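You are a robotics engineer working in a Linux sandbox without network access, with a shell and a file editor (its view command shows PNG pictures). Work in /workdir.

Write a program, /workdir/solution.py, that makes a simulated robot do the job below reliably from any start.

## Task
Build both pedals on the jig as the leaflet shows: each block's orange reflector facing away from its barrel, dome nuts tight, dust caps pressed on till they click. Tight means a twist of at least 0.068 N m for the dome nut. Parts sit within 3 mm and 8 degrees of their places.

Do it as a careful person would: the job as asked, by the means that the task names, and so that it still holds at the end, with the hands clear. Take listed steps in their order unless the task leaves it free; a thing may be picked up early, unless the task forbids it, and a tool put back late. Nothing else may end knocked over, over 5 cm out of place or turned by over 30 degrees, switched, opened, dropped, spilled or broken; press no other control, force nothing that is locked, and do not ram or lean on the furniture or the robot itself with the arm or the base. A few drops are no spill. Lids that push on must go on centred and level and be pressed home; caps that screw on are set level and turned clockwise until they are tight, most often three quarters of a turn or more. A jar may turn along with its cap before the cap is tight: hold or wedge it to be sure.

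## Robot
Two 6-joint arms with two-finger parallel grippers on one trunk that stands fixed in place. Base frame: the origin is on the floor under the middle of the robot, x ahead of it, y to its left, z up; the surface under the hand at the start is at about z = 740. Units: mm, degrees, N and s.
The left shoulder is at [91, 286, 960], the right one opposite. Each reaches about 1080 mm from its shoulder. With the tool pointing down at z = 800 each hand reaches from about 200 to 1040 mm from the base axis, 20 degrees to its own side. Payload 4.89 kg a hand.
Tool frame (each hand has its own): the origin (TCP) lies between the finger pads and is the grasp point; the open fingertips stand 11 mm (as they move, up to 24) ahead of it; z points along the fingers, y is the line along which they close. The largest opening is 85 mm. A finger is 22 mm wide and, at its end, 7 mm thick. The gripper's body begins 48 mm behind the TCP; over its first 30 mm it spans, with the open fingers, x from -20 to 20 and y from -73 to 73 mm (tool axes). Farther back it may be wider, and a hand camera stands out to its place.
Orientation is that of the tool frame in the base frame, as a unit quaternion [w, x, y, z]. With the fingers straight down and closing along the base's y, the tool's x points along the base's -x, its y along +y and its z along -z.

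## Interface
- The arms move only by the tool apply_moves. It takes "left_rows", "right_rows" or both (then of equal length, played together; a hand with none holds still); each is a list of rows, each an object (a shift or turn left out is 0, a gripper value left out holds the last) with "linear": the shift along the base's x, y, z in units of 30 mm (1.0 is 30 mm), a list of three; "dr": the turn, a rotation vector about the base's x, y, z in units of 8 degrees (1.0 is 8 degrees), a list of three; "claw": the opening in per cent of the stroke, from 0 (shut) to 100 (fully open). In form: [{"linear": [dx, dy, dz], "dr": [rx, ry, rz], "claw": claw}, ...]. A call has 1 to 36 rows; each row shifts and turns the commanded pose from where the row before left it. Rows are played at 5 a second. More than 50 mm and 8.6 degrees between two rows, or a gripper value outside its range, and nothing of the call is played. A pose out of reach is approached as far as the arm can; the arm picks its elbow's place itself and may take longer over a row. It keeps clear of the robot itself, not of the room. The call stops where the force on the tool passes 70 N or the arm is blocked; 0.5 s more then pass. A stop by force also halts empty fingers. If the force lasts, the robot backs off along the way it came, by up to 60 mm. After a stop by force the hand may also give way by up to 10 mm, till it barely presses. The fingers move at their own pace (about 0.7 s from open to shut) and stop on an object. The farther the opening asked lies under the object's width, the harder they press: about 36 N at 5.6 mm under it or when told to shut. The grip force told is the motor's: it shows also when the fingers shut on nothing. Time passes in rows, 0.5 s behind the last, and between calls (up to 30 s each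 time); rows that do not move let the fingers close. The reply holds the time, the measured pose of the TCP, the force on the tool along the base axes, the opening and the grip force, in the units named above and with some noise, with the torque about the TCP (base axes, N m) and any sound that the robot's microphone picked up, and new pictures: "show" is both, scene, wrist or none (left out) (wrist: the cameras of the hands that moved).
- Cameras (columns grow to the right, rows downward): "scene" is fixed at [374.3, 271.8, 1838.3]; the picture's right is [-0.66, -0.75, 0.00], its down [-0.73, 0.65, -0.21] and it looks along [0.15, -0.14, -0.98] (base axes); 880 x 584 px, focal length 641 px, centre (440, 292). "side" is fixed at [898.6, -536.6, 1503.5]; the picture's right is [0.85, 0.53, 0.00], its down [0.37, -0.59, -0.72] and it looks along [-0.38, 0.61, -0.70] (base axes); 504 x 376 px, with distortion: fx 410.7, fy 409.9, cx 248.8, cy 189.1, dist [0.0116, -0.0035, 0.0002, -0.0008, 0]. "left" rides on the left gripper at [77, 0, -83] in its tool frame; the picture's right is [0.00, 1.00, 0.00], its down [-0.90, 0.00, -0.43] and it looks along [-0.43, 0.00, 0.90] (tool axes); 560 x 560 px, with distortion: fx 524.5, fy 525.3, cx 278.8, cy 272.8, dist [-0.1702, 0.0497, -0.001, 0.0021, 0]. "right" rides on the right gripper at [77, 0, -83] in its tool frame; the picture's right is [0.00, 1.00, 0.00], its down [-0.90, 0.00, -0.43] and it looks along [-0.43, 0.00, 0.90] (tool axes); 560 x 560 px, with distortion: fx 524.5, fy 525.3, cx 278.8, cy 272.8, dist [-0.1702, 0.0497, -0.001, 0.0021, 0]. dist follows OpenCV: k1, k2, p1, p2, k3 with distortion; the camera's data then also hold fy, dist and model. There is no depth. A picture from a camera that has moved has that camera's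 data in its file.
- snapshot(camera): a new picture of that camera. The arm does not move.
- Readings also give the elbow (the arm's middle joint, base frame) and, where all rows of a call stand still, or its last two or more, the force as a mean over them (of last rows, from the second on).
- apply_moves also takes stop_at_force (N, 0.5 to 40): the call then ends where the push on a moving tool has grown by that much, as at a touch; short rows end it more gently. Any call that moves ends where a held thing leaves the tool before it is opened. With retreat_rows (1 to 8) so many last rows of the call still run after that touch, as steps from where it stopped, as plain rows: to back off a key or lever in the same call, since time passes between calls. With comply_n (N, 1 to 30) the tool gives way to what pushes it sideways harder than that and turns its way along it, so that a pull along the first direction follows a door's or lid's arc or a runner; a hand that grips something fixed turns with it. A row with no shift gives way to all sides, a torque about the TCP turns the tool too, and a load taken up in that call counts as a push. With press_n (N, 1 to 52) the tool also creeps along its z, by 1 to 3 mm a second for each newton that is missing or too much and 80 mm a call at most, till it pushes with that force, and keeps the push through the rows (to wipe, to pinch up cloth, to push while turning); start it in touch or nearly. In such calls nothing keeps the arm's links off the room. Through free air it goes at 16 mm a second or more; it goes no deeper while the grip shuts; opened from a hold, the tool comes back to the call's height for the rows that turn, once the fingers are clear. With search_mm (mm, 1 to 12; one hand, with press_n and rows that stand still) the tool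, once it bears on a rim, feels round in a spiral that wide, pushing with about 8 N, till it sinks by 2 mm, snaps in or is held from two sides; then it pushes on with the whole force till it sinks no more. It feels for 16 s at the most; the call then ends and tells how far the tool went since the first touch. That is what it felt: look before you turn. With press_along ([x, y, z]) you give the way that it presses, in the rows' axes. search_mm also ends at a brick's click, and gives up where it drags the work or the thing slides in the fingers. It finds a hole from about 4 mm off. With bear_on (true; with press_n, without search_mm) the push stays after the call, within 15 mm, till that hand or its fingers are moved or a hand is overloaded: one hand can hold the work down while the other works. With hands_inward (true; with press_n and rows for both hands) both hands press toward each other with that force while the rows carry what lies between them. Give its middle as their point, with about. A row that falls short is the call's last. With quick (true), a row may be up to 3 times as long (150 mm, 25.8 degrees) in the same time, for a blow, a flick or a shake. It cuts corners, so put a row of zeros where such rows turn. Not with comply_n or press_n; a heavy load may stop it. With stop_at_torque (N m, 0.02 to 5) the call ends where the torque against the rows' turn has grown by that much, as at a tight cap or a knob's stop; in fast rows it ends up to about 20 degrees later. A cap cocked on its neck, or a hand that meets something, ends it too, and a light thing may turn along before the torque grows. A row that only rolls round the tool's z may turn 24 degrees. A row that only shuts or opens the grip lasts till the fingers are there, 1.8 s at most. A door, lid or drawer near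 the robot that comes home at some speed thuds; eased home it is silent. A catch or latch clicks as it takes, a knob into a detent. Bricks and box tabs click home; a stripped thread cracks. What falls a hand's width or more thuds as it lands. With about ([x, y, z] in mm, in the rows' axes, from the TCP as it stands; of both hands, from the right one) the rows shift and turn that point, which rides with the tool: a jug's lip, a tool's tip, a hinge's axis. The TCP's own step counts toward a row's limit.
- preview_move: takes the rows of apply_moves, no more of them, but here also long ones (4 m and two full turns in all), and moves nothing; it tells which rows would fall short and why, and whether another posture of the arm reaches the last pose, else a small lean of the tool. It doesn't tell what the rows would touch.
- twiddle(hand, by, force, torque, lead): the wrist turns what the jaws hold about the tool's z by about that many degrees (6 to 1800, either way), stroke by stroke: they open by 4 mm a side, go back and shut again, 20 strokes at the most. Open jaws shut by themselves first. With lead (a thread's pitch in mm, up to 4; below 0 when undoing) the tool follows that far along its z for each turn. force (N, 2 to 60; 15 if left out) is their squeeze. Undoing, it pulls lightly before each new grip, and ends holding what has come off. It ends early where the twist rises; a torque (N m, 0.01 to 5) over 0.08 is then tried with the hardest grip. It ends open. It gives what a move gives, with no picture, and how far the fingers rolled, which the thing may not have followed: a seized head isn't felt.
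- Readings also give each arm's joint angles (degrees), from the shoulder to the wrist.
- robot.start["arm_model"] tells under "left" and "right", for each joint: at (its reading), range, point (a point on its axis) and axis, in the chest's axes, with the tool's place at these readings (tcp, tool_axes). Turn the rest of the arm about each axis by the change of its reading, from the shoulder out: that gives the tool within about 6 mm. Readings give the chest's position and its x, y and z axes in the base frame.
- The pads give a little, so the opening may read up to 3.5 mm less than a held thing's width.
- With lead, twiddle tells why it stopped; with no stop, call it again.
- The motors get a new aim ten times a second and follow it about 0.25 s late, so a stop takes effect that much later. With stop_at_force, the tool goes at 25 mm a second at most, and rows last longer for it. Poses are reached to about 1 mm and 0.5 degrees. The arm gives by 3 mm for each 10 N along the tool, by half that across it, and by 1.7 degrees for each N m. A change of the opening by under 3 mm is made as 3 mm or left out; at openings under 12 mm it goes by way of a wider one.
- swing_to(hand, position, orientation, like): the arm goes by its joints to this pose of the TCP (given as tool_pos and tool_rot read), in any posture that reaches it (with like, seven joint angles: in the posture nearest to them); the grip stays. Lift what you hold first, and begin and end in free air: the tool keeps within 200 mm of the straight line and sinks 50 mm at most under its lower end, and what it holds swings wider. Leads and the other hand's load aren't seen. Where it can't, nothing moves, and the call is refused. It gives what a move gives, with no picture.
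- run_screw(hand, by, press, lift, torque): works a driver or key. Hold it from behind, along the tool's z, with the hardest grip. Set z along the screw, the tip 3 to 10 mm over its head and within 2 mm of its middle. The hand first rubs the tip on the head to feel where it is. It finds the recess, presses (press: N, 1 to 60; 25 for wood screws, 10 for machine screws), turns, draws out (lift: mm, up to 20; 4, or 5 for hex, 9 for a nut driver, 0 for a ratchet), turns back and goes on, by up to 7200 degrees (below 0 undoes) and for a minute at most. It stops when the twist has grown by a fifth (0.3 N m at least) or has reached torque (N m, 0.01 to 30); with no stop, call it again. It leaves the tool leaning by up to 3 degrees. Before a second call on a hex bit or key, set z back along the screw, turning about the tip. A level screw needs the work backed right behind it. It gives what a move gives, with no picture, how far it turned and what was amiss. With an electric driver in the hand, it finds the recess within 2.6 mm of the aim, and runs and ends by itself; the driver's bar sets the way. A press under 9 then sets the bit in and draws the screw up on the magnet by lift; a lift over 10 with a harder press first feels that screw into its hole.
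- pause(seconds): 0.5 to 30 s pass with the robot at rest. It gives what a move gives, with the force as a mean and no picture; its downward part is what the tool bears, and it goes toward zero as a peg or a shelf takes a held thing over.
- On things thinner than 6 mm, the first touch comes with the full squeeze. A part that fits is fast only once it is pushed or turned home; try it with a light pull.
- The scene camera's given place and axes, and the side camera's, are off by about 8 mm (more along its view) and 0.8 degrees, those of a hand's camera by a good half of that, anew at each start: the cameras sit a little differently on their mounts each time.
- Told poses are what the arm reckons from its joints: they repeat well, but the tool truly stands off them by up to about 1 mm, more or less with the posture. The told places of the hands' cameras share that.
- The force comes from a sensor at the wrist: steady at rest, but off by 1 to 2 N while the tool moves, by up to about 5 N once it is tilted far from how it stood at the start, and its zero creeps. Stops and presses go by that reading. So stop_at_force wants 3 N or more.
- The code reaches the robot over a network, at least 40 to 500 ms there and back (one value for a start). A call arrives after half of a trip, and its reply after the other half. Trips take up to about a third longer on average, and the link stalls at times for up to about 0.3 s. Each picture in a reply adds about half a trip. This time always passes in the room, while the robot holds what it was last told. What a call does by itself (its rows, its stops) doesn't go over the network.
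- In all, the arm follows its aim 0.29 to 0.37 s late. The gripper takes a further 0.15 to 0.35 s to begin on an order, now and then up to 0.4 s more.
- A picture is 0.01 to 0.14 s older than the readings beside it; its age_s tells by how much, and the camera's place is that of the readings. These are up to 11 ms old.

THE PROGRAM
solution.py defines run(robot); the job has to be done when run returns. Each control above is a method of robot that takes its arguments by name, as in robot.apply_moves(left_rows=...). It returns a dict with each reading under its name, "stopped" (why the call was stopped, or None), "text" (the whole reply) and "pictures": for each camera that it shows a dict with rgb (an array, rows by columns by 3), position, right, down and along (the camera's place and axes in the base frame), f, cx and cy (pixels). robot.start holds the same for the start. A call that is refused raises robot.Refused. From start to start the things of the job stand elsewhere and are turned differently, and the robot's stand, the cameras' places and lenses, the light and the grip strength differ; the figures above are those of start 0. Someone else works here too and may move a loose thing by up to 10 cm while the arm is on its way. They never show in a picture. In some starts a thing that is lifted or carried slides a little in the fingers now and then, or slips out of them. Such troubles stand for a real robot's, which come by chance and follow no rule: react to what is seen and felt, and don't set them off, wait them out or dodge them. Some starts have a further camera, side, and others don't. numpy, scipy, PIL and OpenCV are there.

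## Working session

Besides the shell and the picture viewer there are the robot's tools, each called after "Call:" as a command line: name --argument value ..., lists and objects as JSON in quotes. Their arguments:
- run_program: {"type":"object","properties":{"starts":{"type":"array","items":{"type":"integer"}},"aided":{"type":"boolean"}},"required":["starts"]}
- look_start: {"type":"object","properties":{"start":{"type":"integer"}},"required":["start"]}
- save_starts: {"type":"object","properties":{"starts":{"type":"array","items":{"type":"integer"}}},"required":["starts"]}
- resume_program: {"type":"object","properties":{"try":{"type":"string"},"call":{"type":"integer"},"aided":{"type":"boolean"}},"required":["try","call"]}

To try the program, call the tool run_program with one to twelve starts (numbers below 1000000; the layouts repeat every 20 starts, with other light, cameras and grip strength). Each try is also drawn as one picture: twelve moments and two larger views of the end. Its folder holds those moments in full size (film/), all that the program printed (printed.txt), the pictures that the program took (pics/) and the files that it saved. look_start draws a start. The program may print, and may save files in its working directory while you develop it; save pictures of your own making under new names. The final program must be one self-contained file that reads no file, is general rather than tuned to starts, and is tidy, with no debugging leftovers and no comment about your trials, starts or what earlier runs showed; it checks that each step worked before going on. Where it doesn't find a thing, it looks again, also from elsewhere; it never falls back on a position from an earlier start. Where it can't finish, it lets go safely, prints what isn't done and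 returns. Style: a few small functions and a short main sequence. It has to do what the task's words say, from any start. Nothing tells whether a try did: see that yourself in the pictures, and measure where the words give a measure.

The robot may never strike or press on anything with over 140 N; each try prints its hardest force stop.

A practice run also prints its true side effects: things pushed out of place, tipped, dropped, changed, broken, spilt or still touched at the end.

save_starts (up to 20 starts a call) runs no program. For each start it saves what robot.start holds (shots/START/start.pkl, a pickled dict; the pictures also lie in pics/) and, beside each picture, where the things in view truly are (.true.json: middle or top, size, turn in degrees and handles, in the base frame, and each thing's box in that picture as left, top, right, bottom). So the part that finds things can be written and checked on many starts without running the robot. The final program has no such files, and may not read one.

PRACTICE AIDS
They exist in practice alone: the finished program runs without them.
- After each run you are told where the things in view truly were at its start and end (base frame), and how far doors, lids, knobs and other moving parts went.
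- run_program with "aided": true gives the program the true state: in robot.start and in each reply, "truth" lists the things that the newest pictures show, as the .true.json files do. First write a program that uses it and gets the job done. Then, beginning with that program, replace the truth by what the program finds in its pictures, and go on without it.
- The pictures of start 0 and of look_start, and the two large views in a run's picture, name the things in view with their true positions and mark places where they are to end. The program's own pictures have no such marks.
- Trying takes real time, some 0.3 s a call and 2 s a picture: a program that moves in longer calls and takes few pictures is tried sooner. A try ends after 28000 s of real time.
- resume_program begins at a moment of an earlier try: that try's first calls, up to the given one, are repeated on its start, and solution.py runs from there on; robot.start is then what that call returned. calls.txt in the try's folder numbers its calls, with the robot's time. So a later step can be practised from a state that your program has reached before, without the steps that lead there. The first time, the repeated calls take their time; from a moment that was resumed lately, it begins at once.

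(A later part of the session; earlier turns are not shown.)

Call:
run_program --starts '[160,164,165,166,167,168,170,172,173,174,175,178]'

```text
start 160: the program ran to its end; ended at 2549 s after 1127 calls; force stops 0; side effects: none; picture: runs/020_start160/film.png
truly, at the start (base frame, mm): ball bearing middle [556.0, 214.0, 764.0], turned -90.0 degrees; inner plate with tie rods middle [761.0, 374.0, 806.0], turned -90.0 degrees; pedal barrel middle [780.0, 241.0, 790.0], turned -111.0 degrees; outer plate middle [601.0, 369.0, 764.0], turned -90.0 degrees; rubber block middle [681.0, 344.0, 790.0], turned 180.0 degrees; rubber block middle [804.0, 512.0, 790.0], turned -106.0 degrees; ball bearing middle [556.0, 74.0, 764.0], turned -90.0 degrees; inner plate with tie rods middle [761.0, -86.0, 806.0], turned -90.0 degrees; pedal barrel middle [636.0, -280.0, 776.0], turned -47.0 degrees; outer plate middle [601.0, -81.0, 764.0], turned -90.0 degrees; rubber block middle [755.0, 50.0, 790.0], turned -59.0 degrees; rubber block middle [601.0, -182.0, 790.0], turned 48.0 degrees; dome nut middle [531.0, 344.0, 768.0], turned -90.0 degrees; dome nut middle [531.0, 404.0, 768.0], turned -90.0 degrees; dust cap middle [612.0, 514.0, 763.0], turned -109.0 degrees; dome nut middle [531.0, -56.0, 768.0], turned -90.0 degrees
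truly, at the end (base frame, mm): ball bearing middle [681.0, 219.0, 797.0], turned -95.0 degrees; inner plate with tie rods middle [681.0, 219.0, 845.0], turned -91.0 degrees; pedal barrel middle [681.0, 219.0, 841.0], turned -145.0 degrees; outer plate middle [681.0, 219.0, 879.0], turned 90.0 degrees; rubber block middle [681.0, 249.0, 841.0], turned 93.0 degrees; rubber block middle [680.0, 38.0, 841.0], turned -90.0 degrees; ball bearing middle [680.0, 69.0, 797.0], turned -103.0 degrees; inner plate with tie rods middle [680.0, 69.0, 845.0], turned -91.0 degrees; pedal barrel middle [680.0, 69.0, 841.0], turned 12.0 degrees; outer plate middle [681.0, 69.0, 879.0], turned -91.0 degrees; rubber block middle [681.0, 188.0, 841.0], turned -91.0 degrees; rubber block middle [681.0, 100.0, 841.0], turned 85.0 degrees; dome nut middle [681.0, 250.0, 887.0], turned 174.0 degrees; dome nut middle [681.0, 188.0, 887.0], turned 173.0 degrees; dust cap middle [680.0, 219.0, 890.0], turned -85.0 degrees; dome nut middle [681.0, 100.0, 887.0], turned -68.0 degrees
Trying again: stopped in row 1 (left hand): the held thing left the tool; the commanded pose is now the measured one.
Trying again: stopped in row 6 (left hand): the held thing left the tool; the commanded pose is now the measured one.
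Trying again: the block has turned on its rod.

start 164: the program ran to its end; ended at 1990 s after 1001 calls; force stops 0; side effects: none; picture: runs/020_start164/film.png
truly, at the start (base frame, mm): ball bearing middle [506.0, 114.0, 764.0], turned -90.0 degrees; inner plate with tie rods middle [711.0, 274.0, 806.0], turned -90.0 degrees; pedal barrel middle [720.0, 451.0, 790.0], turned 17.0 degrees; outer plate middle [551.0, 269.0, 764.0], turned -90.0 degrees; rubber block middle [599.0, 229.0, 790.0], turned -95.0 degrees; rubber block middle [642.0, 297.0, 790.0], turned -37.0 degrees; ball bearing middle [506.0, -26.0, 764.0], turned -90.0 degrees; inner plate with tie rods middle [711.0, -186.0, 806.0], turned -90.0 degrees; pedal barrel middle [711.0, -323.0, 790.0], turned 165.0 degrees; outer plate middle [551.0, -181.0, 764.0], turned -90.0 degrees; rubber block middle [631.0, -156.0, 790.0], turned -180.0 degrees; rubber block middle [564.0, -358.0, 790.0], turned 152.0 degrees; dome nut middle [481.0, 244.0, 768.0], turned -90.0 degrees; dome nut middle [481.0, 304.0, 768.0], turned -90.0 degrees; dust cap middle [594.0, 429.0, 763.0], turned 135.0 degrees; dome nut middle [481.0, -156.0, 768.0], turned -90.0 degrees
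truly, at the end (base frame, mm): ball bearing middle [631.0, 119.0, 797.0], turned -106.0 degrees; inner plate with tie rods middle [631.0, 119.0, 845.0], turned -90.0 degrees; pedal barrel middle [631.0, 120.0, 841.0], turned -42.0 degrees; outer plate middle [631.0, 120.0, 879.0], turned -90.0 degrees; rubber block middle [631.0, 150.0, 841.0], turned 87.0 degrees; rubber block middle [631.0, 88.0, 841.0], turned -93.0 degrees; ball bearing middle [630.0, -31.0, 797.0], turned -106.0 degrees; inner plate with tie rods middle [630.0, -30.0, 845.0], turned -89.0 degrees; pedal barrel middle [630.0, -30.0, 841.0], turned -131.0 degrees; outer plate middle [630.0, -30.0, 879.0], turned -89.0 degrees; rubber block middle [629.0, 0.0, 841.0], turned 94.0 degrees; rubber block middle [631.0, -61.0, 841.0], turned -88.0 degrees; dome nut middle [631.0, 150.0, 887.0], turned 170.0 degrees; dome nut middle [631.0, 88.0, 887.0], turned 171.0 degrees; dust cap middle [631.0, 119.0, 890.0], turned 41.0 degrees; dome nut middle [629.0, 1.0, 887.0], turned -68.0 degrees
Trying again: the inner plate does not come up.

start 165: the program ran to its end; ended at 6277 s after 1319 calls; force stops 0; side effects: none; picture: runs/020_start165/film.png
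truly, at the start (base frame, mm): ball bearing middle [606.0, 164.0, 764.0], turned -90.0 degrees; inner plate with tie rods middle [811.0, 324.0, 806.0], turned -90.0 degrees; pedal barrel middle [881.0, 465.0, 776.0], turned -121.0 degrees; outer plate middle [651.0, 319.0, 764.0], turned -90.0 degrees; rubber block middle [794.0, 259.0, 790.0], turned -118.0 degrees; rubber block middle [803.0, 498.0, 790.0], turned 117.0 degrees; ball bearing middle [606.0, 24.0, 764.0], turned -90.0 degrees; inner plate with tie rods middle [811.0, -136.0, 806.0], turned -90.0 degrees; pedal barrel middle [657.0, -196.0, 790.0], turned -26.0 degrees; outer plate middle [651.0, -131.0, 764.0], turned -90.0 degrees; rubber block middle [731.0, -106.0, 790.0], turned -180.0 degrees; rubber block middle [756.0, -218.0, 790.0], turned -59.0 degrees; dome nut middle [581.0, 294.0, 768.0], turned -90.0 degrees; dome nut middle [581.0, 354.0, 768.0], turned -90.0 degrees; dust cap middle [665.0, 444.0, 763.0], turned 29.0 degrees; dome nut middle [581.0, -106.0, 768.0], turned -90.0 degrees
truly, at the end (base frame, mm): ball bearing middle [729.0, 169.0, 797.0], turned -98.0 degrees; inner plate with tie rods middle [730.0, 168.0, 845.0], turned -90.0 degrees; pedal barrel middle [881.0, 465.0, 776.0], turned -121.0 degrees; outer plate middle [649.0, 319.0, 764.0], turned -90.0 degrees; rubber block middle [792.0, 259.0, 790.0], turned -118.0 degrees; rubber block middle [801.0, 498.0, 790.0], turned 117.0 degrees; ball bearing middle [730.0, 19.0, 797.0], turned -98.0 degrees; inner plate with tie rods middle [730.0, 18.0, 845.0], turned -90.0 degrees; pedal barrel middle [656.0, -196.0, 790.0], turned -26.0 degrees; outer plate middle [650.0, -131.0, 764.0], turned -90.0 degrees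; rubber block middle [730.0, -106.0, 790.0], turned -180.0 degrees; rubber block middle [755.0, -218.0, 790.0], turned -59.0 degrees; dome nut middle [579.0, 294.0, 768.0], turned -90.0 degrees; dome nut middle [579.0, 354.0, 768.0], turned -90.0 degrees; dust cap middle [663.0, 444.0, 763.0], turned 29.0 degrees; dome nut middle [580.0, -106.0, 768.0], turned -90.0 degrees
Trying again: the barrel is not in the fingers.
Trying again: the barrel has shifted.
Trying again: the barrel is not where it was.
Trying again: the barrel is not in the fingers.
Trying again: the barrel is not in the fingers.
Trying again: the barrel has shifted.
Trying again: the barrel is not in the fingers.
Trying again: the barrel is not where it was.
Trying again: the barrel has shifted.
Trying again: the barrel is not in the fingers.
Not done: the barrel is not where it was. Not fitted: 2 x barrel, 4 x block, 2 x outer plate, 4 x dome nut, 2 x dust cap.

start 166: the program ran to its end; ended at 2754 s after 1211 calls; force stops 0; side effects: none; picture: runs/020_start166/film.png
truly, at the start (base frame, mm): ball bearing middle [656.0, 114.0, 764.0], turned -90.0 degrees; inner plate with tie rods middle [861.0, 274.0, 806.0], turned -90.0 degrees; pedal barrel middle [862.0, 444.0, 790.0], turned 113.0 degrees; outer plate middle [701.0, 269.0, 764.0], turned -90.0 degrees; rubber block middle [781.0, 244.0, 790.0], turned 180.0 degrees; rubber block middle [786.0, 502.0, 752.0], turned 175.0 degrees; ball bearing middle [656.0, -26.0, 764.0], turned -90.0 degrees; inner plate with tie rods middle [861.0, -186.0, 806.0], turned -90.0 degrees; pedal barrel middle [839.0, -392.0, 776.0], turned 31.0 degrees; outer plate middle [701.0, -181.0, 764.0], turned -90.0 degrees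; rubber block middle [856.0, 126.0, 790.0], turned -173.0 degrees; rubber block middle [729.0, -382.0, 776.0], turned -71.0 degrees; dome nut middle [631.0, 244.0, 768.0], turned -90.0 degrees; dome nut middle [631.0, 304.0, 768.0], turned -90.0 degrees; dust cap middle [787.0, 362.0, 763.0], turned 159.0 degrees; dome nut middle [631.0, -156.0, 768.0], turned -90.0 degrees
truly, at the end (base frame, mm): ball bearing middle [781.0, 119.0, 797.0], turned -96.0 degrees; inner plate with tie rods middle [781.0, 119.0, 845.0], turned -90.0 degrees; pedal barrel middle [781.0, 119.0, 841.0], turned 53.0 degrees; outer plate middle [781.0, 119.0, 879.0], turned -89.0 degrees; rubber block middle [781.0, 149.0, 841.0], turned 90.0 degrees; rubber block middle [780.0, -62.0, 841.0], turned -89.0 degrees; ball bearing middle [780.0, -31.0, 797.0], turned -84.0 degrees; inner plate with tie rods middle [780.0, -31.0, 845.0], turned -91.0 degrees; pedal barrel middle [780.0, -31.0, 841.0], turned 91.0 degrees; outer plate middle [780.0, -31.0, 879.0], turned -91.0 degrees; rubber block middle [781.0, 87.0, 841.0], turned -88.0 degrees; rubber block middle [780.0, 0.0, 841.0], turned 87.0 degrees; dome nut middle [781.0, 150.0, 887.0], turned 174.0 degrees; dome nut middle [781.0, 88.0, 887.0], turned 173.0 degrees; dust cap middle [781.0, 119.0, 890.0], turned 93.0 degrees; dome nut middle [780.0, 0.0, 887.0], turned -61.0 degrees
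Trying again: stopped in row 7 (left hand): the held thing left the tool; the commanded pose is now the measured one.
Trying again: stopped in row 23 (left hand): the held thing left the tool; the commanded pose is now the measured one.

start 167: the program ran to its end; ended at 6105 s after 2233 calls; force stops 0; side effects: none; picture: runs/020_start167/film.png
truly, at the start (base frame, mm): ball bearing middle [506.0, 214.0, 764.0], turned -90.0 degrees; inner plate with tie rods middle [711.0, 374.0, 806.0], turned -90.0 degrees; pedal barrel middle [575.0, 508.0, 790.0], turned -83.0 degrees; outer plate middle [551.0, 369.0, 764.0], turned -90.0 degrees; rubber block middle [631.0, 344.0, 790.0], turned 180.0 degrees; rubber block middle [755.0, 409.0, 790.0], turned 21.0 degrees; ball bearing middle [506.0, 74.0, 764.0], turned -90.0 degrees; inner plate with tie rods middle [711.0, -86.0, 806.0], turned -90.0 degrees; pedal barrel middle [642.0, -233.0, 790.0], turned -57.0 degrees; outer plate middle [551.0, -81.0, 764.0], turned -90.0 degrees; rubber block middle [631.0, -56.0, 790.0], turned 180.0 degrees; rubber block middle [660.0, -182.0, 790.0], turned 16.0 degrees; dome nut middle [481.0, 344.0, 768.0], turned -90.0 degrees; dome nut middle [481.0, 404.0, 768.0], turned -90.0 degrees; dust cap middle [689.0, 544.0, 763.0], turned -101.0 degrees; dome nut middle [481.0, -56.0, 768.0], turned -90.0 degrees
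truly, at the end (base frame, mm): ball bearing middle [628.0, 221.0, 796.0], turned 101.0 degrees; inner plate with tie rods middle [486.0, 147.0, 798.0], turned 29.0 degrees; pedal barrel middle [571.0, 511.0, 790.0], turned -83.0 degrees; outer plate middle [547.0, 372.0, 764.0], turned -90.0 degrees; rubber block middle [627.0, 348.0, 790.0], turned -180.0 degrees; rubber block middle [752.0, 413.0, 790.0], turned 21.0 degrees; ball bearing middle [630.0, 69.0, 792.0], turned -100.0 degrees; inner plate with tie rods middle [710.0, -82.0, 806.0], turned -90.0 degrees; pedal barrel middle [641.0, -229.0, 790.0], turned -57.0 degrees; outer plate middle [549.0, -78.0, 764.0], turned -90.0 degrees; rubber block middle [629.0, -52.0, 790.0], turned -180.0 degrees; rubber block middle [658.0, -178.0, 790.0], turned 15.0 degrees; dome nut middle [477.0, 347.0, 768.0], turned -90.0 degrees; dome nut middle [477.0, 407.0, 768.0], turned -90.0 degrees; dust cap middle [685.0, 548.0, 763.0], turned -101.0 degrees; dome nut middle [479.0, -53.0, 768.0], turned -90.0 degrees
Trying again: stopped in row 2 (left hand): the held thing left the tool; the commanded pose is now the measured one.
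Trying again: the bearing is in the way of the fingers.
Trying again: the bearing is in the way of the fingers.
Trying again: the bearing is in the way of the fingers.
Trying again: the bearing is not where it was.
Trying again: the bearing is in the way of the fingers.
Trying again: the bearing has shifted.
Trying again: the bearing is in the way of the fingers.
Trying again: the bearing is not where it was.
Trying again: the bearing does not go on.
Trying again: the bearing does not go on.
Trying again: the bearing does not go on.
Trying again: the bearing does not go on.
Trying again: the bearing does not go on.
Trying again: the inner plate has shifted.
Trying again: the inner plate does not go on.
Trying again: the inner plate does not go on.
Trying again: the inner plate does not go on.
Trying again: the inner plate does not come up.
Trying again: the inner plate does not go on.
Trying again: the inner plate does not go on.
Not done: the inner plate does not go on. Not fitted: 2 x inner plate, 2 x barrel, 4 x block, 2 x outer plate, 4 x dome nut, 2 x dust cap.

start 168: the program ran to its end; ended at 3331 s after 1430 calls; force stops 0; side effects: none; picture: runs/020_start168/film.png
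truly, at the start (base frame, mm): ball bearing middle [656.0, 114.0, 764.0], turned -90.0 degrees; inner plate with tie rods middle [861.0, 274.0, 806.0], turned -90.0 degrees; pedal barrel middle [873.0, 440.0, 790.0], turned 94.0 degrees; outer plate middle [701.0, 269.0, 764.0], turned -90.0 degrees; rubber block middle [781.0, 244.0, 790.0], turned -180.0 degrees; rubber block middle [778.0, 439.0, 790.0], turned 22.0 degrees; ball bearing middle [656.0, -26.0, 764.0], turned -90.0 degrees; inner plate with tie rods middle [861.0, -186.0, 806.0], turned -90.0 degrees; pedal barrel middle [829.0, -265.0, 790.0], turned 37.0 degrees; outer plate middle [701.0, -181.0, 764.0], turned -90.0 degrees; rubber block middle [864.0, 40.0, 790.0], turned -21.0 degrees; rubber block middle [797.0, -391.0, 776.0], turned -141.0 degrees; dome nut middle [631.0, 244.0, 768.0], turned -90.0 degrees; dome nut middle [631.0, 304.0, 768.0], turned -90.0 degrees; dust cap middle [926.0, 419.0, 749.0], turned -55.0 degrees; dome nut middle [631.0, -156.0, 768.0], turned -90.0 degrees
truly, at the end (base frame, mm): ball bearing middle [780.0, 119.0, 797.0], turned -100.0 degrees; inner plate with tie rods middle [780.0, 119.0, 845.0], turned -91.0 degrees; pedal barrel middle [781.0, 119.0, 841.0], turned 32.0 degrees; outer plate middle [780.0, 119.0, 879.0], turned -91.0 degrees; rubber block middle [780.0, 151.0, 841.0], turned 89.0 degrees; rubber block middle [780.0, -62.0, 841.0], turned -92.0 degrees; ball bearing middle [780.0, -31.0, 797.0], turned -92.0 degrees; inner plate with tie rods middle [779.0, -31.0, 845.0], turned -90.0 degrees; pedal barrel middle [779.0, -31.0, 841.0], turned 63.0 degrees; outer plate middle [780.0, -31.0, 879.0], turned -91.0 degrees; rubber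 block middle [780.0, 88.0, 841.0], turned -92.0 degrees; rubber block middle [780.0, 0.0, 841.0], turned 92.0 degrees; dome nut middle [780.0, 150.0, 887.0], turned -127.0 degrees; dome nut middle [779.0, 88.0, 887.0], turned 172.0 degrees; dust cap middle [781.0, 119.0, 890.0], turned -120.0 degrees; dome nut middle [780.0, 0.0, 887.0], turned -49.0 degrees
Trying again: the dome nut does not come up.
Trying again: the dome nut is not where it was.

start 170: the program ran to its end; ended at 1959 s after 992 calls; force stops 0; side effects: none; picture: runs/020_start170/film.png
truly, at the start (base frame, mm): ball bearing middle [556.0, 214.0, 764.0], turned -90.0 degrees; inner plate with tie rods middle [761.0, 374.0, 806.0], turned -90.0 degrees; pedal barrel middle [703.0, 476.0, 790.0], turned -82.0 degrees; outer plate middle [601.0, 369.0, 764.0], turned -90.0 degrees; rubber block middle [681.0, 344.0, 790.0], turned -180.0 degrees; rubber block middle [739.0, 547.0, 790.0], turned -27.0 degrees; ball bearing middle [556.0, 74.0, 764.0], turned -90.0 degrees; inner plate with tie rods middle [761.0, -86.0, 806.0], turned -90.0 degrees; pedal barrel middle [638.0, -106.0, 790.0], turned 70.0 degrees; outer plate middle [601.0, -81.0, 764.0], turned -90.0 degrees; rubber block middle [681.0, -56.0, 790.0], turned -180.0 degrees; rubber block middle [660.0, -294.0, 776.0], turned 11.0 degrees; dome nut middle [531.0, 344.0, 768.0], turned -90.0 degrees; dome nut middle [531.0, 404.0, 768.0], turned -90.0 degrees; dust cap middle [831.0, 503.0, 749.0], turned -178.0 degrees; dome nut middle [531.0, -56.0, 768.0], turned -90.0 degrees
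truly, at the end (base frame, mm): ball bearing middle [681.0, 219.0, 797.0], turned -102.0 degrees; inner plate with tie rods middle [680.0, 219.0, 845.0], turned -91.0 degrees; pedal barrel middle [681.0, 219.0, 841.0], turned -142.0 degrees; outer plate middle [681.0, 219.0, 879.0], turned 89.0 degrees; rubber block middle [681.0, 250.0, 841.0], turned 89.0 degrees; rubber block middle [680.0, 39.0, 841.0], turned -92.0 degrees; ball bearing middle [680.0, 70.0, 797.0], turned -103.0 degrees; inner plate with tie rods middle [679.0, 70.0, 845.0], turned -90.0 degrees; pedal barrel middle [679.0, 70.0, 841.0], turned 108.0 degrees; outer plate middle [680.0, 69.0, 879.0], turned -91.0 degrees; rubber block middle [680.0, 189.0, 841.0], turned -91.0 degrees; rubber block middle [680.0, 100.0, 841.0], turned 91.0 degrees; dome nut middle [681.0, 250.0, 887.0], turned 176.0 degrees; dome nut middle [680.0, 188.0, 887.0], turned 172.0 degrees; dust cap middle [680.0, 219.0, 890.0], turned 116.0 degrees; dome nut middle [680.0, 101.0, 887.0], turned -97.0 degrees
Trying again: the inner plate does not come up.

start 172: the program ran to its end; ended at 2062 s after 1014 calls; force stops 0; side effects: none; picture: runs/020_start172/film.png
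truly, at the start (base frame, mm): ball bearing middle [656.0, 264.0, 764.0], turned -90.0 degrees; inner plate with tie rods middle [861.0, 424.0, 806.0], turned -90.0 degrees; pedal barrel middle [888.0, 542.0, 790.0], turned 59.0 degrees; outer plate middle [701.0, 419.0, 764.0], turned -90.0 degrees; rubber block middle [843.0, 201.0, 790.0], turned 140.0 degrees; rubber block middle [767.0, 588.0, 790.0], turned 107.0 degrees; ball bearing middle [656.0, 124.0, 764.0], turned -90.0 degrees; inner plate with tie rods middle [861.0, -36.0, 806.0], turned -90.0 degrees; pedal barrel middle [832.0, -112.0, 790.0], turned -47.0 degrees; outer plate middle [701.0, -31.0, 764.0], turned -90.0 degrees; rubber block middle [859.0, 78.0, 790.0], turned -161.0 degrees; rubber block middle [769.0, -157.0, 790.0], turned 8.0 degrees; dome nut middle [631.0, 394.0, 768.0], turned -90.0 degrees; dome nut middle [631.0, 454.0, 768.0], turned -90.0 degrees; dust cap middle [901.0, 430.0, 763.0], turned 80.0 degrees; dome nut middle [631.0, -6.0, 768.0], turned -90.0 degrees
truly, at the end (base frame, mm): ball bearing middle [781.0, 269.0, 797.0], turned -93.0 degrees; inner plate with tie rods middle [781.0, 269.0, 845.0], turned -91.0 degrees; pedal barrel middle [782.0, 270.0, 841.0], turned 9.0 degrees; outer plate middle [781.0, 270.0, 879.0], turned 89.0 degrees; rubber block middle [781.0, 300.0, 841.0], turned 92.0 degrees; rubber block middle [782.0, 89.0, 841.0], turned -87.0 degrees; ball bearing middle [780.0, 120.0, 797.0], turned -102.0 degrees; inner plate with tie rods middle [780.0, 120.0, 845.0], turned -88.0 degrees; pedal barrel middle [780.0, 120.0, 841.0], turned 45.0 degrees; outer plate middle [780.0, 120.0, 879.0], turned -88.0 degrees; rubber block middle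 [781.0, 239.0, 841.0], turned -87.0 degrees; rubber block middle [779.0, 150.0, 841.0], turned 94.0 degrees; dome nut middle [781.0, 300.0, 887.0], turned -70.0 degrees; dome nut middle [781.0, 238.0, 887.0], turned 159.0 degrees; dust cap middle [781.0, 269.0, 890.0], turned -136.0 degrees; dome nut middle [779.0, 151.0, 887.0], turned 168.0 degrees

start 173: the program ran to its end; ended at 1762 s after 1014 calls; force stops 0; side effects: none; picture: runs/020_start173/film.png
truly, at the start (base frame, mm): ball bearing middle [506.0, 114.0, 764.0], turned -90.0 degrees; inner plate with tie rods middle [711.0, 274.0, 806.0], turned -90.0 degrees; pedal barrel middle [656.0, 431.0, 790.0], turned 95.0 degrees; outer plate middle [551.0, 269.0, 764.0], turned -90.0 degrees; rubber block middle [694.0, 194.0, 790.0], turned -91.0 degrees; rubber block middle [599.0, 450.0, 790.0], turned -11.0 degrees; ball bearing middle [506.0, -26.0, 764.0], turned -90.0 degrees; inner plate with tie rods middle [711.0, -186.0, 806.0], turned -90.0 degrees; pedal barrel middle [674.0, -328.0, 790.0], turned -176.0 degrees; outer plate middle [551.0, -181.0, 764.0], turned -90.0 degrees; rubber block middle [631.0, -156.0, 790.0], turned -180.0 degrees; rubber block middle [603.0, -266.0, 790.0], turned 92.0 degrees; dome nut middle [481.0, 244.0, 768.0], turned -90.0 degrees; dome nut middle [481.0, 304.0, 768.0], turned -90.0 degrees; dust cap middle [541.0, 399.0, 763.0], turned 155.0 degrees; dome nut middle [481.0, -156.0, 768.0], turned -90.0 degrees
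truly, at the end (base frame, mm): ball bearing middle [631.0, 119.0, 797.0], turned -103.0 degrees; inner plate with tie rods middle [631.0, 119.0, 845.0], turned -90.0 degrees; pedal barrel middle [631.0, 119.0, 841.0], turned 36.0 degrees; outer plate middle [631.0, 119.0, 879.0], turned -90.0 degrees; rubber block middle [630.0, 149.0, 841.0], turned 86.0 degrees; rubber block middle [631.0, -62.0, 841.0], turned -88.0 degrees; ball bearing middle [630.0, -31.0, 797.0], turned -101.0 degrees; inner plate with tie rods middle [631.0, -31.0, 845.0], turned -90.0 degrees; pedal barrel middle [630.0, -31.0, 841.0], turned -108.0 degrees; outer plate middle [631.0, -31.0, 879.0], turned -90.0 degrees; rubber block middle [631.0, 88.0, 841.0], turned -90.0 degrees; rubber block middle [631.0, 0.0, 841.0], turned 92.0 degrees; dome nut middle [631.0, 150.0, 887.0], turned 172.0 degrees; dome nut middle [630.0, 88.0, 887.0], turned 171.0 degrees; dust cap middle [631.0, 119.0, 890.0], turned 90.0 degrees; dome nut middle [631.0, 0.0, 887.0], turned -30.0 degrees

start 174: the program ran to its end; ended at 3702 s after 1298 calls; force stops 0; side effects: none; picture: runs/020_start174/film.png
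truly, at the start (base frame, mm): ball bearing middle [556.0, 214.0, 764.0], turned -90.0 degrees; inner plate with tie rods middle [761.0, 374.0, 806.0], turned -90.0 degrees; pedal barrel middle [799.0, 415.0, 790.0], turned 178.0 degrees; outer plate middle [601.0, 369.0, 764.0], turned -90.0 degrees; rubber block middle [681.0, 344.0, 790.0], turned 180.0 degrees; rubber block middle [797.0, 541.0, 790.0], turned 133.0 degrees; ball bearing middle [556.0, 74.0, 764.0], turned -90.0 degrees; inner plate with tie rods middle [761.0, -86.0, 806.0], turned -90.0 degrees; pedal barrel middle [736.0, -157.0, 790.0], turned -77.0 degrees; outer plate middle [601.0, -81.0, 764.0], turned -90.0 degrees; rubber block middle [753.0, 68.0, 790.0], turned -167.0 degrees; rubber block middle [606.0, -202.0, 790.0], turned -92.0 degrees; dome nut middle [531.0, 344.0, 768.0], turned -90.0 degrees; dome nut middle [531.0, 404.0, 768.0], turned -90.0 degrees; dust cap middle [681.0, 452.0, 763.0], turned 94.0 degrees; dome nut middle [531.0, -56.0, 768.0], turned -90.0 degrees
truly, at the end (base frame, mm): ball bearing middle [681.0, 219.0, 797.0], turned -95.0 degrees; inner plate with tie rods middle [681.0, 219.0, 845.0], turned 91.0 degrees; pedal barrel middle [681.0, 219.0, 841.0], turned 118.0 degrees; outer plate middle [682.0, 219.0, 879.0], turned 90.0 degrees; rubber block middle [681.0, 250.0, 841.0], turned 91.0 degrees; rubber block middle [681.0, 38.0, 841.0], turned -90.0 degrees; ball bearing middle [680.0, 69.0, 797.0], turned -102.0 degrees; inner plate with tie rods middle [680.0, 69.0, 845.0], turned -90.0 degrees; pedal barrel middle [680.0, 69.0, 841.0], turned -47.0 degrees; outer plate middle [681.0, 69.0, 879.0], turned -90.0 degrees; rubber block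 middle [682.0, 188.0, 841.0], turned -89.0 degrees; rubber block middle [680.0, 99.0, 841.0], turned 90.0 degrees; dome nut middle [681.0, 250.0, 887.0], turned 179.0 degrees; dome nut middle [682.0, 188.0, 887.0], turned 176.0 degrees; dust cap middle [681.0, 219.0, 890.0], turned 40.0 degrees; dome nut middle [680.0, 100.0, 887.0], turned -67.0 degrees
Trying again: stopped in row 8 (left hand): the held thing left the tool; the commanded pose is now the measured one.
Trying again: the inner plate is not where it was.

start 175: the program ran to its end; ended at 1827 s after 971 calls; force stops 0; side effects: none; picture: runs/020_start175/film.png
truly, at the start (base frame, mm): ball bearing middle [656.0, 164.0, 764.0], turned -90.0 degrees; inner plate with tie rods middle [861.0, 324.0, 806.0], turned -90.0 degrees; pedal barrel middle [712.0, 419.0, 790.0], turned -79.0 degrees; outer plate middle [701.0, 319.0, 764.0], turned -90.0 degrees; rubber block middle [855.0, 168.0, 790.0], turned -154.0 degrees; rubber block middle [894.0, 418.0, 790.0], turned 118.0 degrees; ball bearing middle [656.0, 24.0, 764.0], turned -90.0 degrees; inner plate with tie rods middle [861.0, -136.0, 806.0], turned -90.0 degrees; pedal barrel middle [722.0, -291.0, 790.0], turned -161.0 degrees; outer plate middle [701.0, -131.0, 764.0], turned -90.0 degrees; rubber block middle [781.0, -106.0, 790.0], turned 180.0 degrees; rubber block middle [826.0, -313.0, 790.0], turned -16.0 degrees; dome nut middle [631.0, 294.0, 768.0], turned -90.0 degrees; dome nut middle [631.0, 354.0, 768.0], turned -90.0 degrees; dust cap middle [702.0, 488.0, 763.0], turned -89.0 degrees; dome nut middle [631.0, -106.0, 768.0], turned -90.0 degrees
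truly, at the end (base frame, mm): ball bearing middle [780.0, 169.0, 797.0], turned -103.0 degrees; inner plate with tie rods middle [781.0, 169.0, 845.0], turned -90.0 degrees; pedal barrel middle [781.0, 169.0, 841.0], turned -141.0 degrees; outer plate middle [781.0, 170.0, 879.0], turned 90.0 degrees; rubber block middle [780.0, 201.0, 841.0], turned 87.0 degrees; rubber block middle [780.0, -12.0, 841.0], turned -92.0 degrees; ball bearing middle [780.0, 19.0, 797.0], turned -105.0 degrees; inner plate with tie rods middle [780.0, 19.0, 845.0], turned -90.0 degrees; pedal barrel middle [780.0, 19.0, 841.0], turned -106.0 degrees; outer plate middle [780.0, 19.0, 879.0], turned -90.0 degrees; rubber block middle [781.0, 139.0, 841.0], turned -93.0 degrees; rubber block middle [780.0, 50.0, 841.0], turned 92.0 degrees; dome nut middle [780.0, 200.0, 887.0], turned 170.0 degrees; dome nut middle [781.0, 138.0, 887.0], turned 174.0 degrees; dust cap middle [781.0, 169.0, 890.0], turned 175.0 degrees; dome nut middle [780.0, 50.0, 887.0], turned -66.0 degrees
Trying again: stopped in row 4 (right hand): the held thing left the tool; the commanded pose is now the measured one.
Trying again: stopped in row 25 (left hand): the held thing left the tool; the commanded pose is now the measured one.

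start 178: the program ran to its end; ended at 2001 s after 971 calls; force stops 0; side effects: none; picture: runs/020_start178/film.png
truly, at the start (base frame, mm): ball bearing middle [606.0, 114.0, 764.0], turned -90.0 degrees; inner plate with tie rods middle [811.0, 274.0, 806.0], turned -90.0 degrees; pedal barrel middle [857.0, 330.0, 790.0], turned 96.0 degrees; outer plate middle [651.0, 269.0, 764.0], turned -90.0 degrees; rubber block middle [731.0, 244.0, 790.0], turned 180.0 degrees; rubber block middle [732.0, 374.0, 790.0], turned -119.0 degrees; ball bearing middle [606.0, -26.0, 764.0], turned -90.0 degrees; inner plate with tie rods middle [811.0, -186.0, 806.0], turned -90.0 degrees; pedal barrel middle [792.0, -252.0, 790.0], turned -81.0 degrees; outer plate middle [651.0, -181.0, 764.0], turned -90.0 degrees; rubber block middle [731.0, -156.0, 790.0], turned 180.0 degrees; rubber block middle [714.0, -397.0, 776.0], turned 58.0 degrees; dome nut middle [581.0, 244.0, 768.0], turned -90.0 degrees; dome nut middle [581.0, 304.0, 768.0], turned -90.0 degrees; dust cap middle [652.0, 419.0, 763.0], turned -144.0 degrees; dome nut middle [581.0, -156.0, 768.0], turned -90.0 degrees
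truly, at the end (base frame, mm): ball bearing middle [731.0, 119.0, 797.0], turned -98.0 degrees; inner plate with tie rods middle [730.0, 120.0, 845.0], turned -90.0 degrees; pedal barrel middle [731.0, 120.0, 841.0], turned 35.0 degrees; outer plate middle [731.0, 119.0, 879.0], turned -90.0 degrees; rubber block middle [730.0, 151.0, 841.0], turned 91.0 degrees; rubber block middle [730.0, 1.0, 841.0], turned 88.0 degrees; ball bearing middle [730.0, -30.0, 797.0], turned -88.0 degrees; inner plate with tie rods middle [730.0, -30.0, 845.0], turned -91.0 degrees; pedal barrel middle [730.0, -30.0, 841.0], turned -52.0 degrees; outer plate middle [730.0, -30.0, 879.0], turned -91.0 degrees; rubber block middle [730.0, 89.0, 841.0], turned -88.0 degrees; rubber block middle [730.0, -60.0, 841.0], turned -92.0 degrees; dome nut middle [731.0, 151.0, 887.0], turned 163.0 degrees; dome nut middle [730.0, 89.0, 887.0], turned 172.0 degrees; dust cap middle [730.0, 119.0, 890.0], turned 151.0 degrees; dome nut middle [730.0, 1.0, 887.0], turned -74.0 degrees
```

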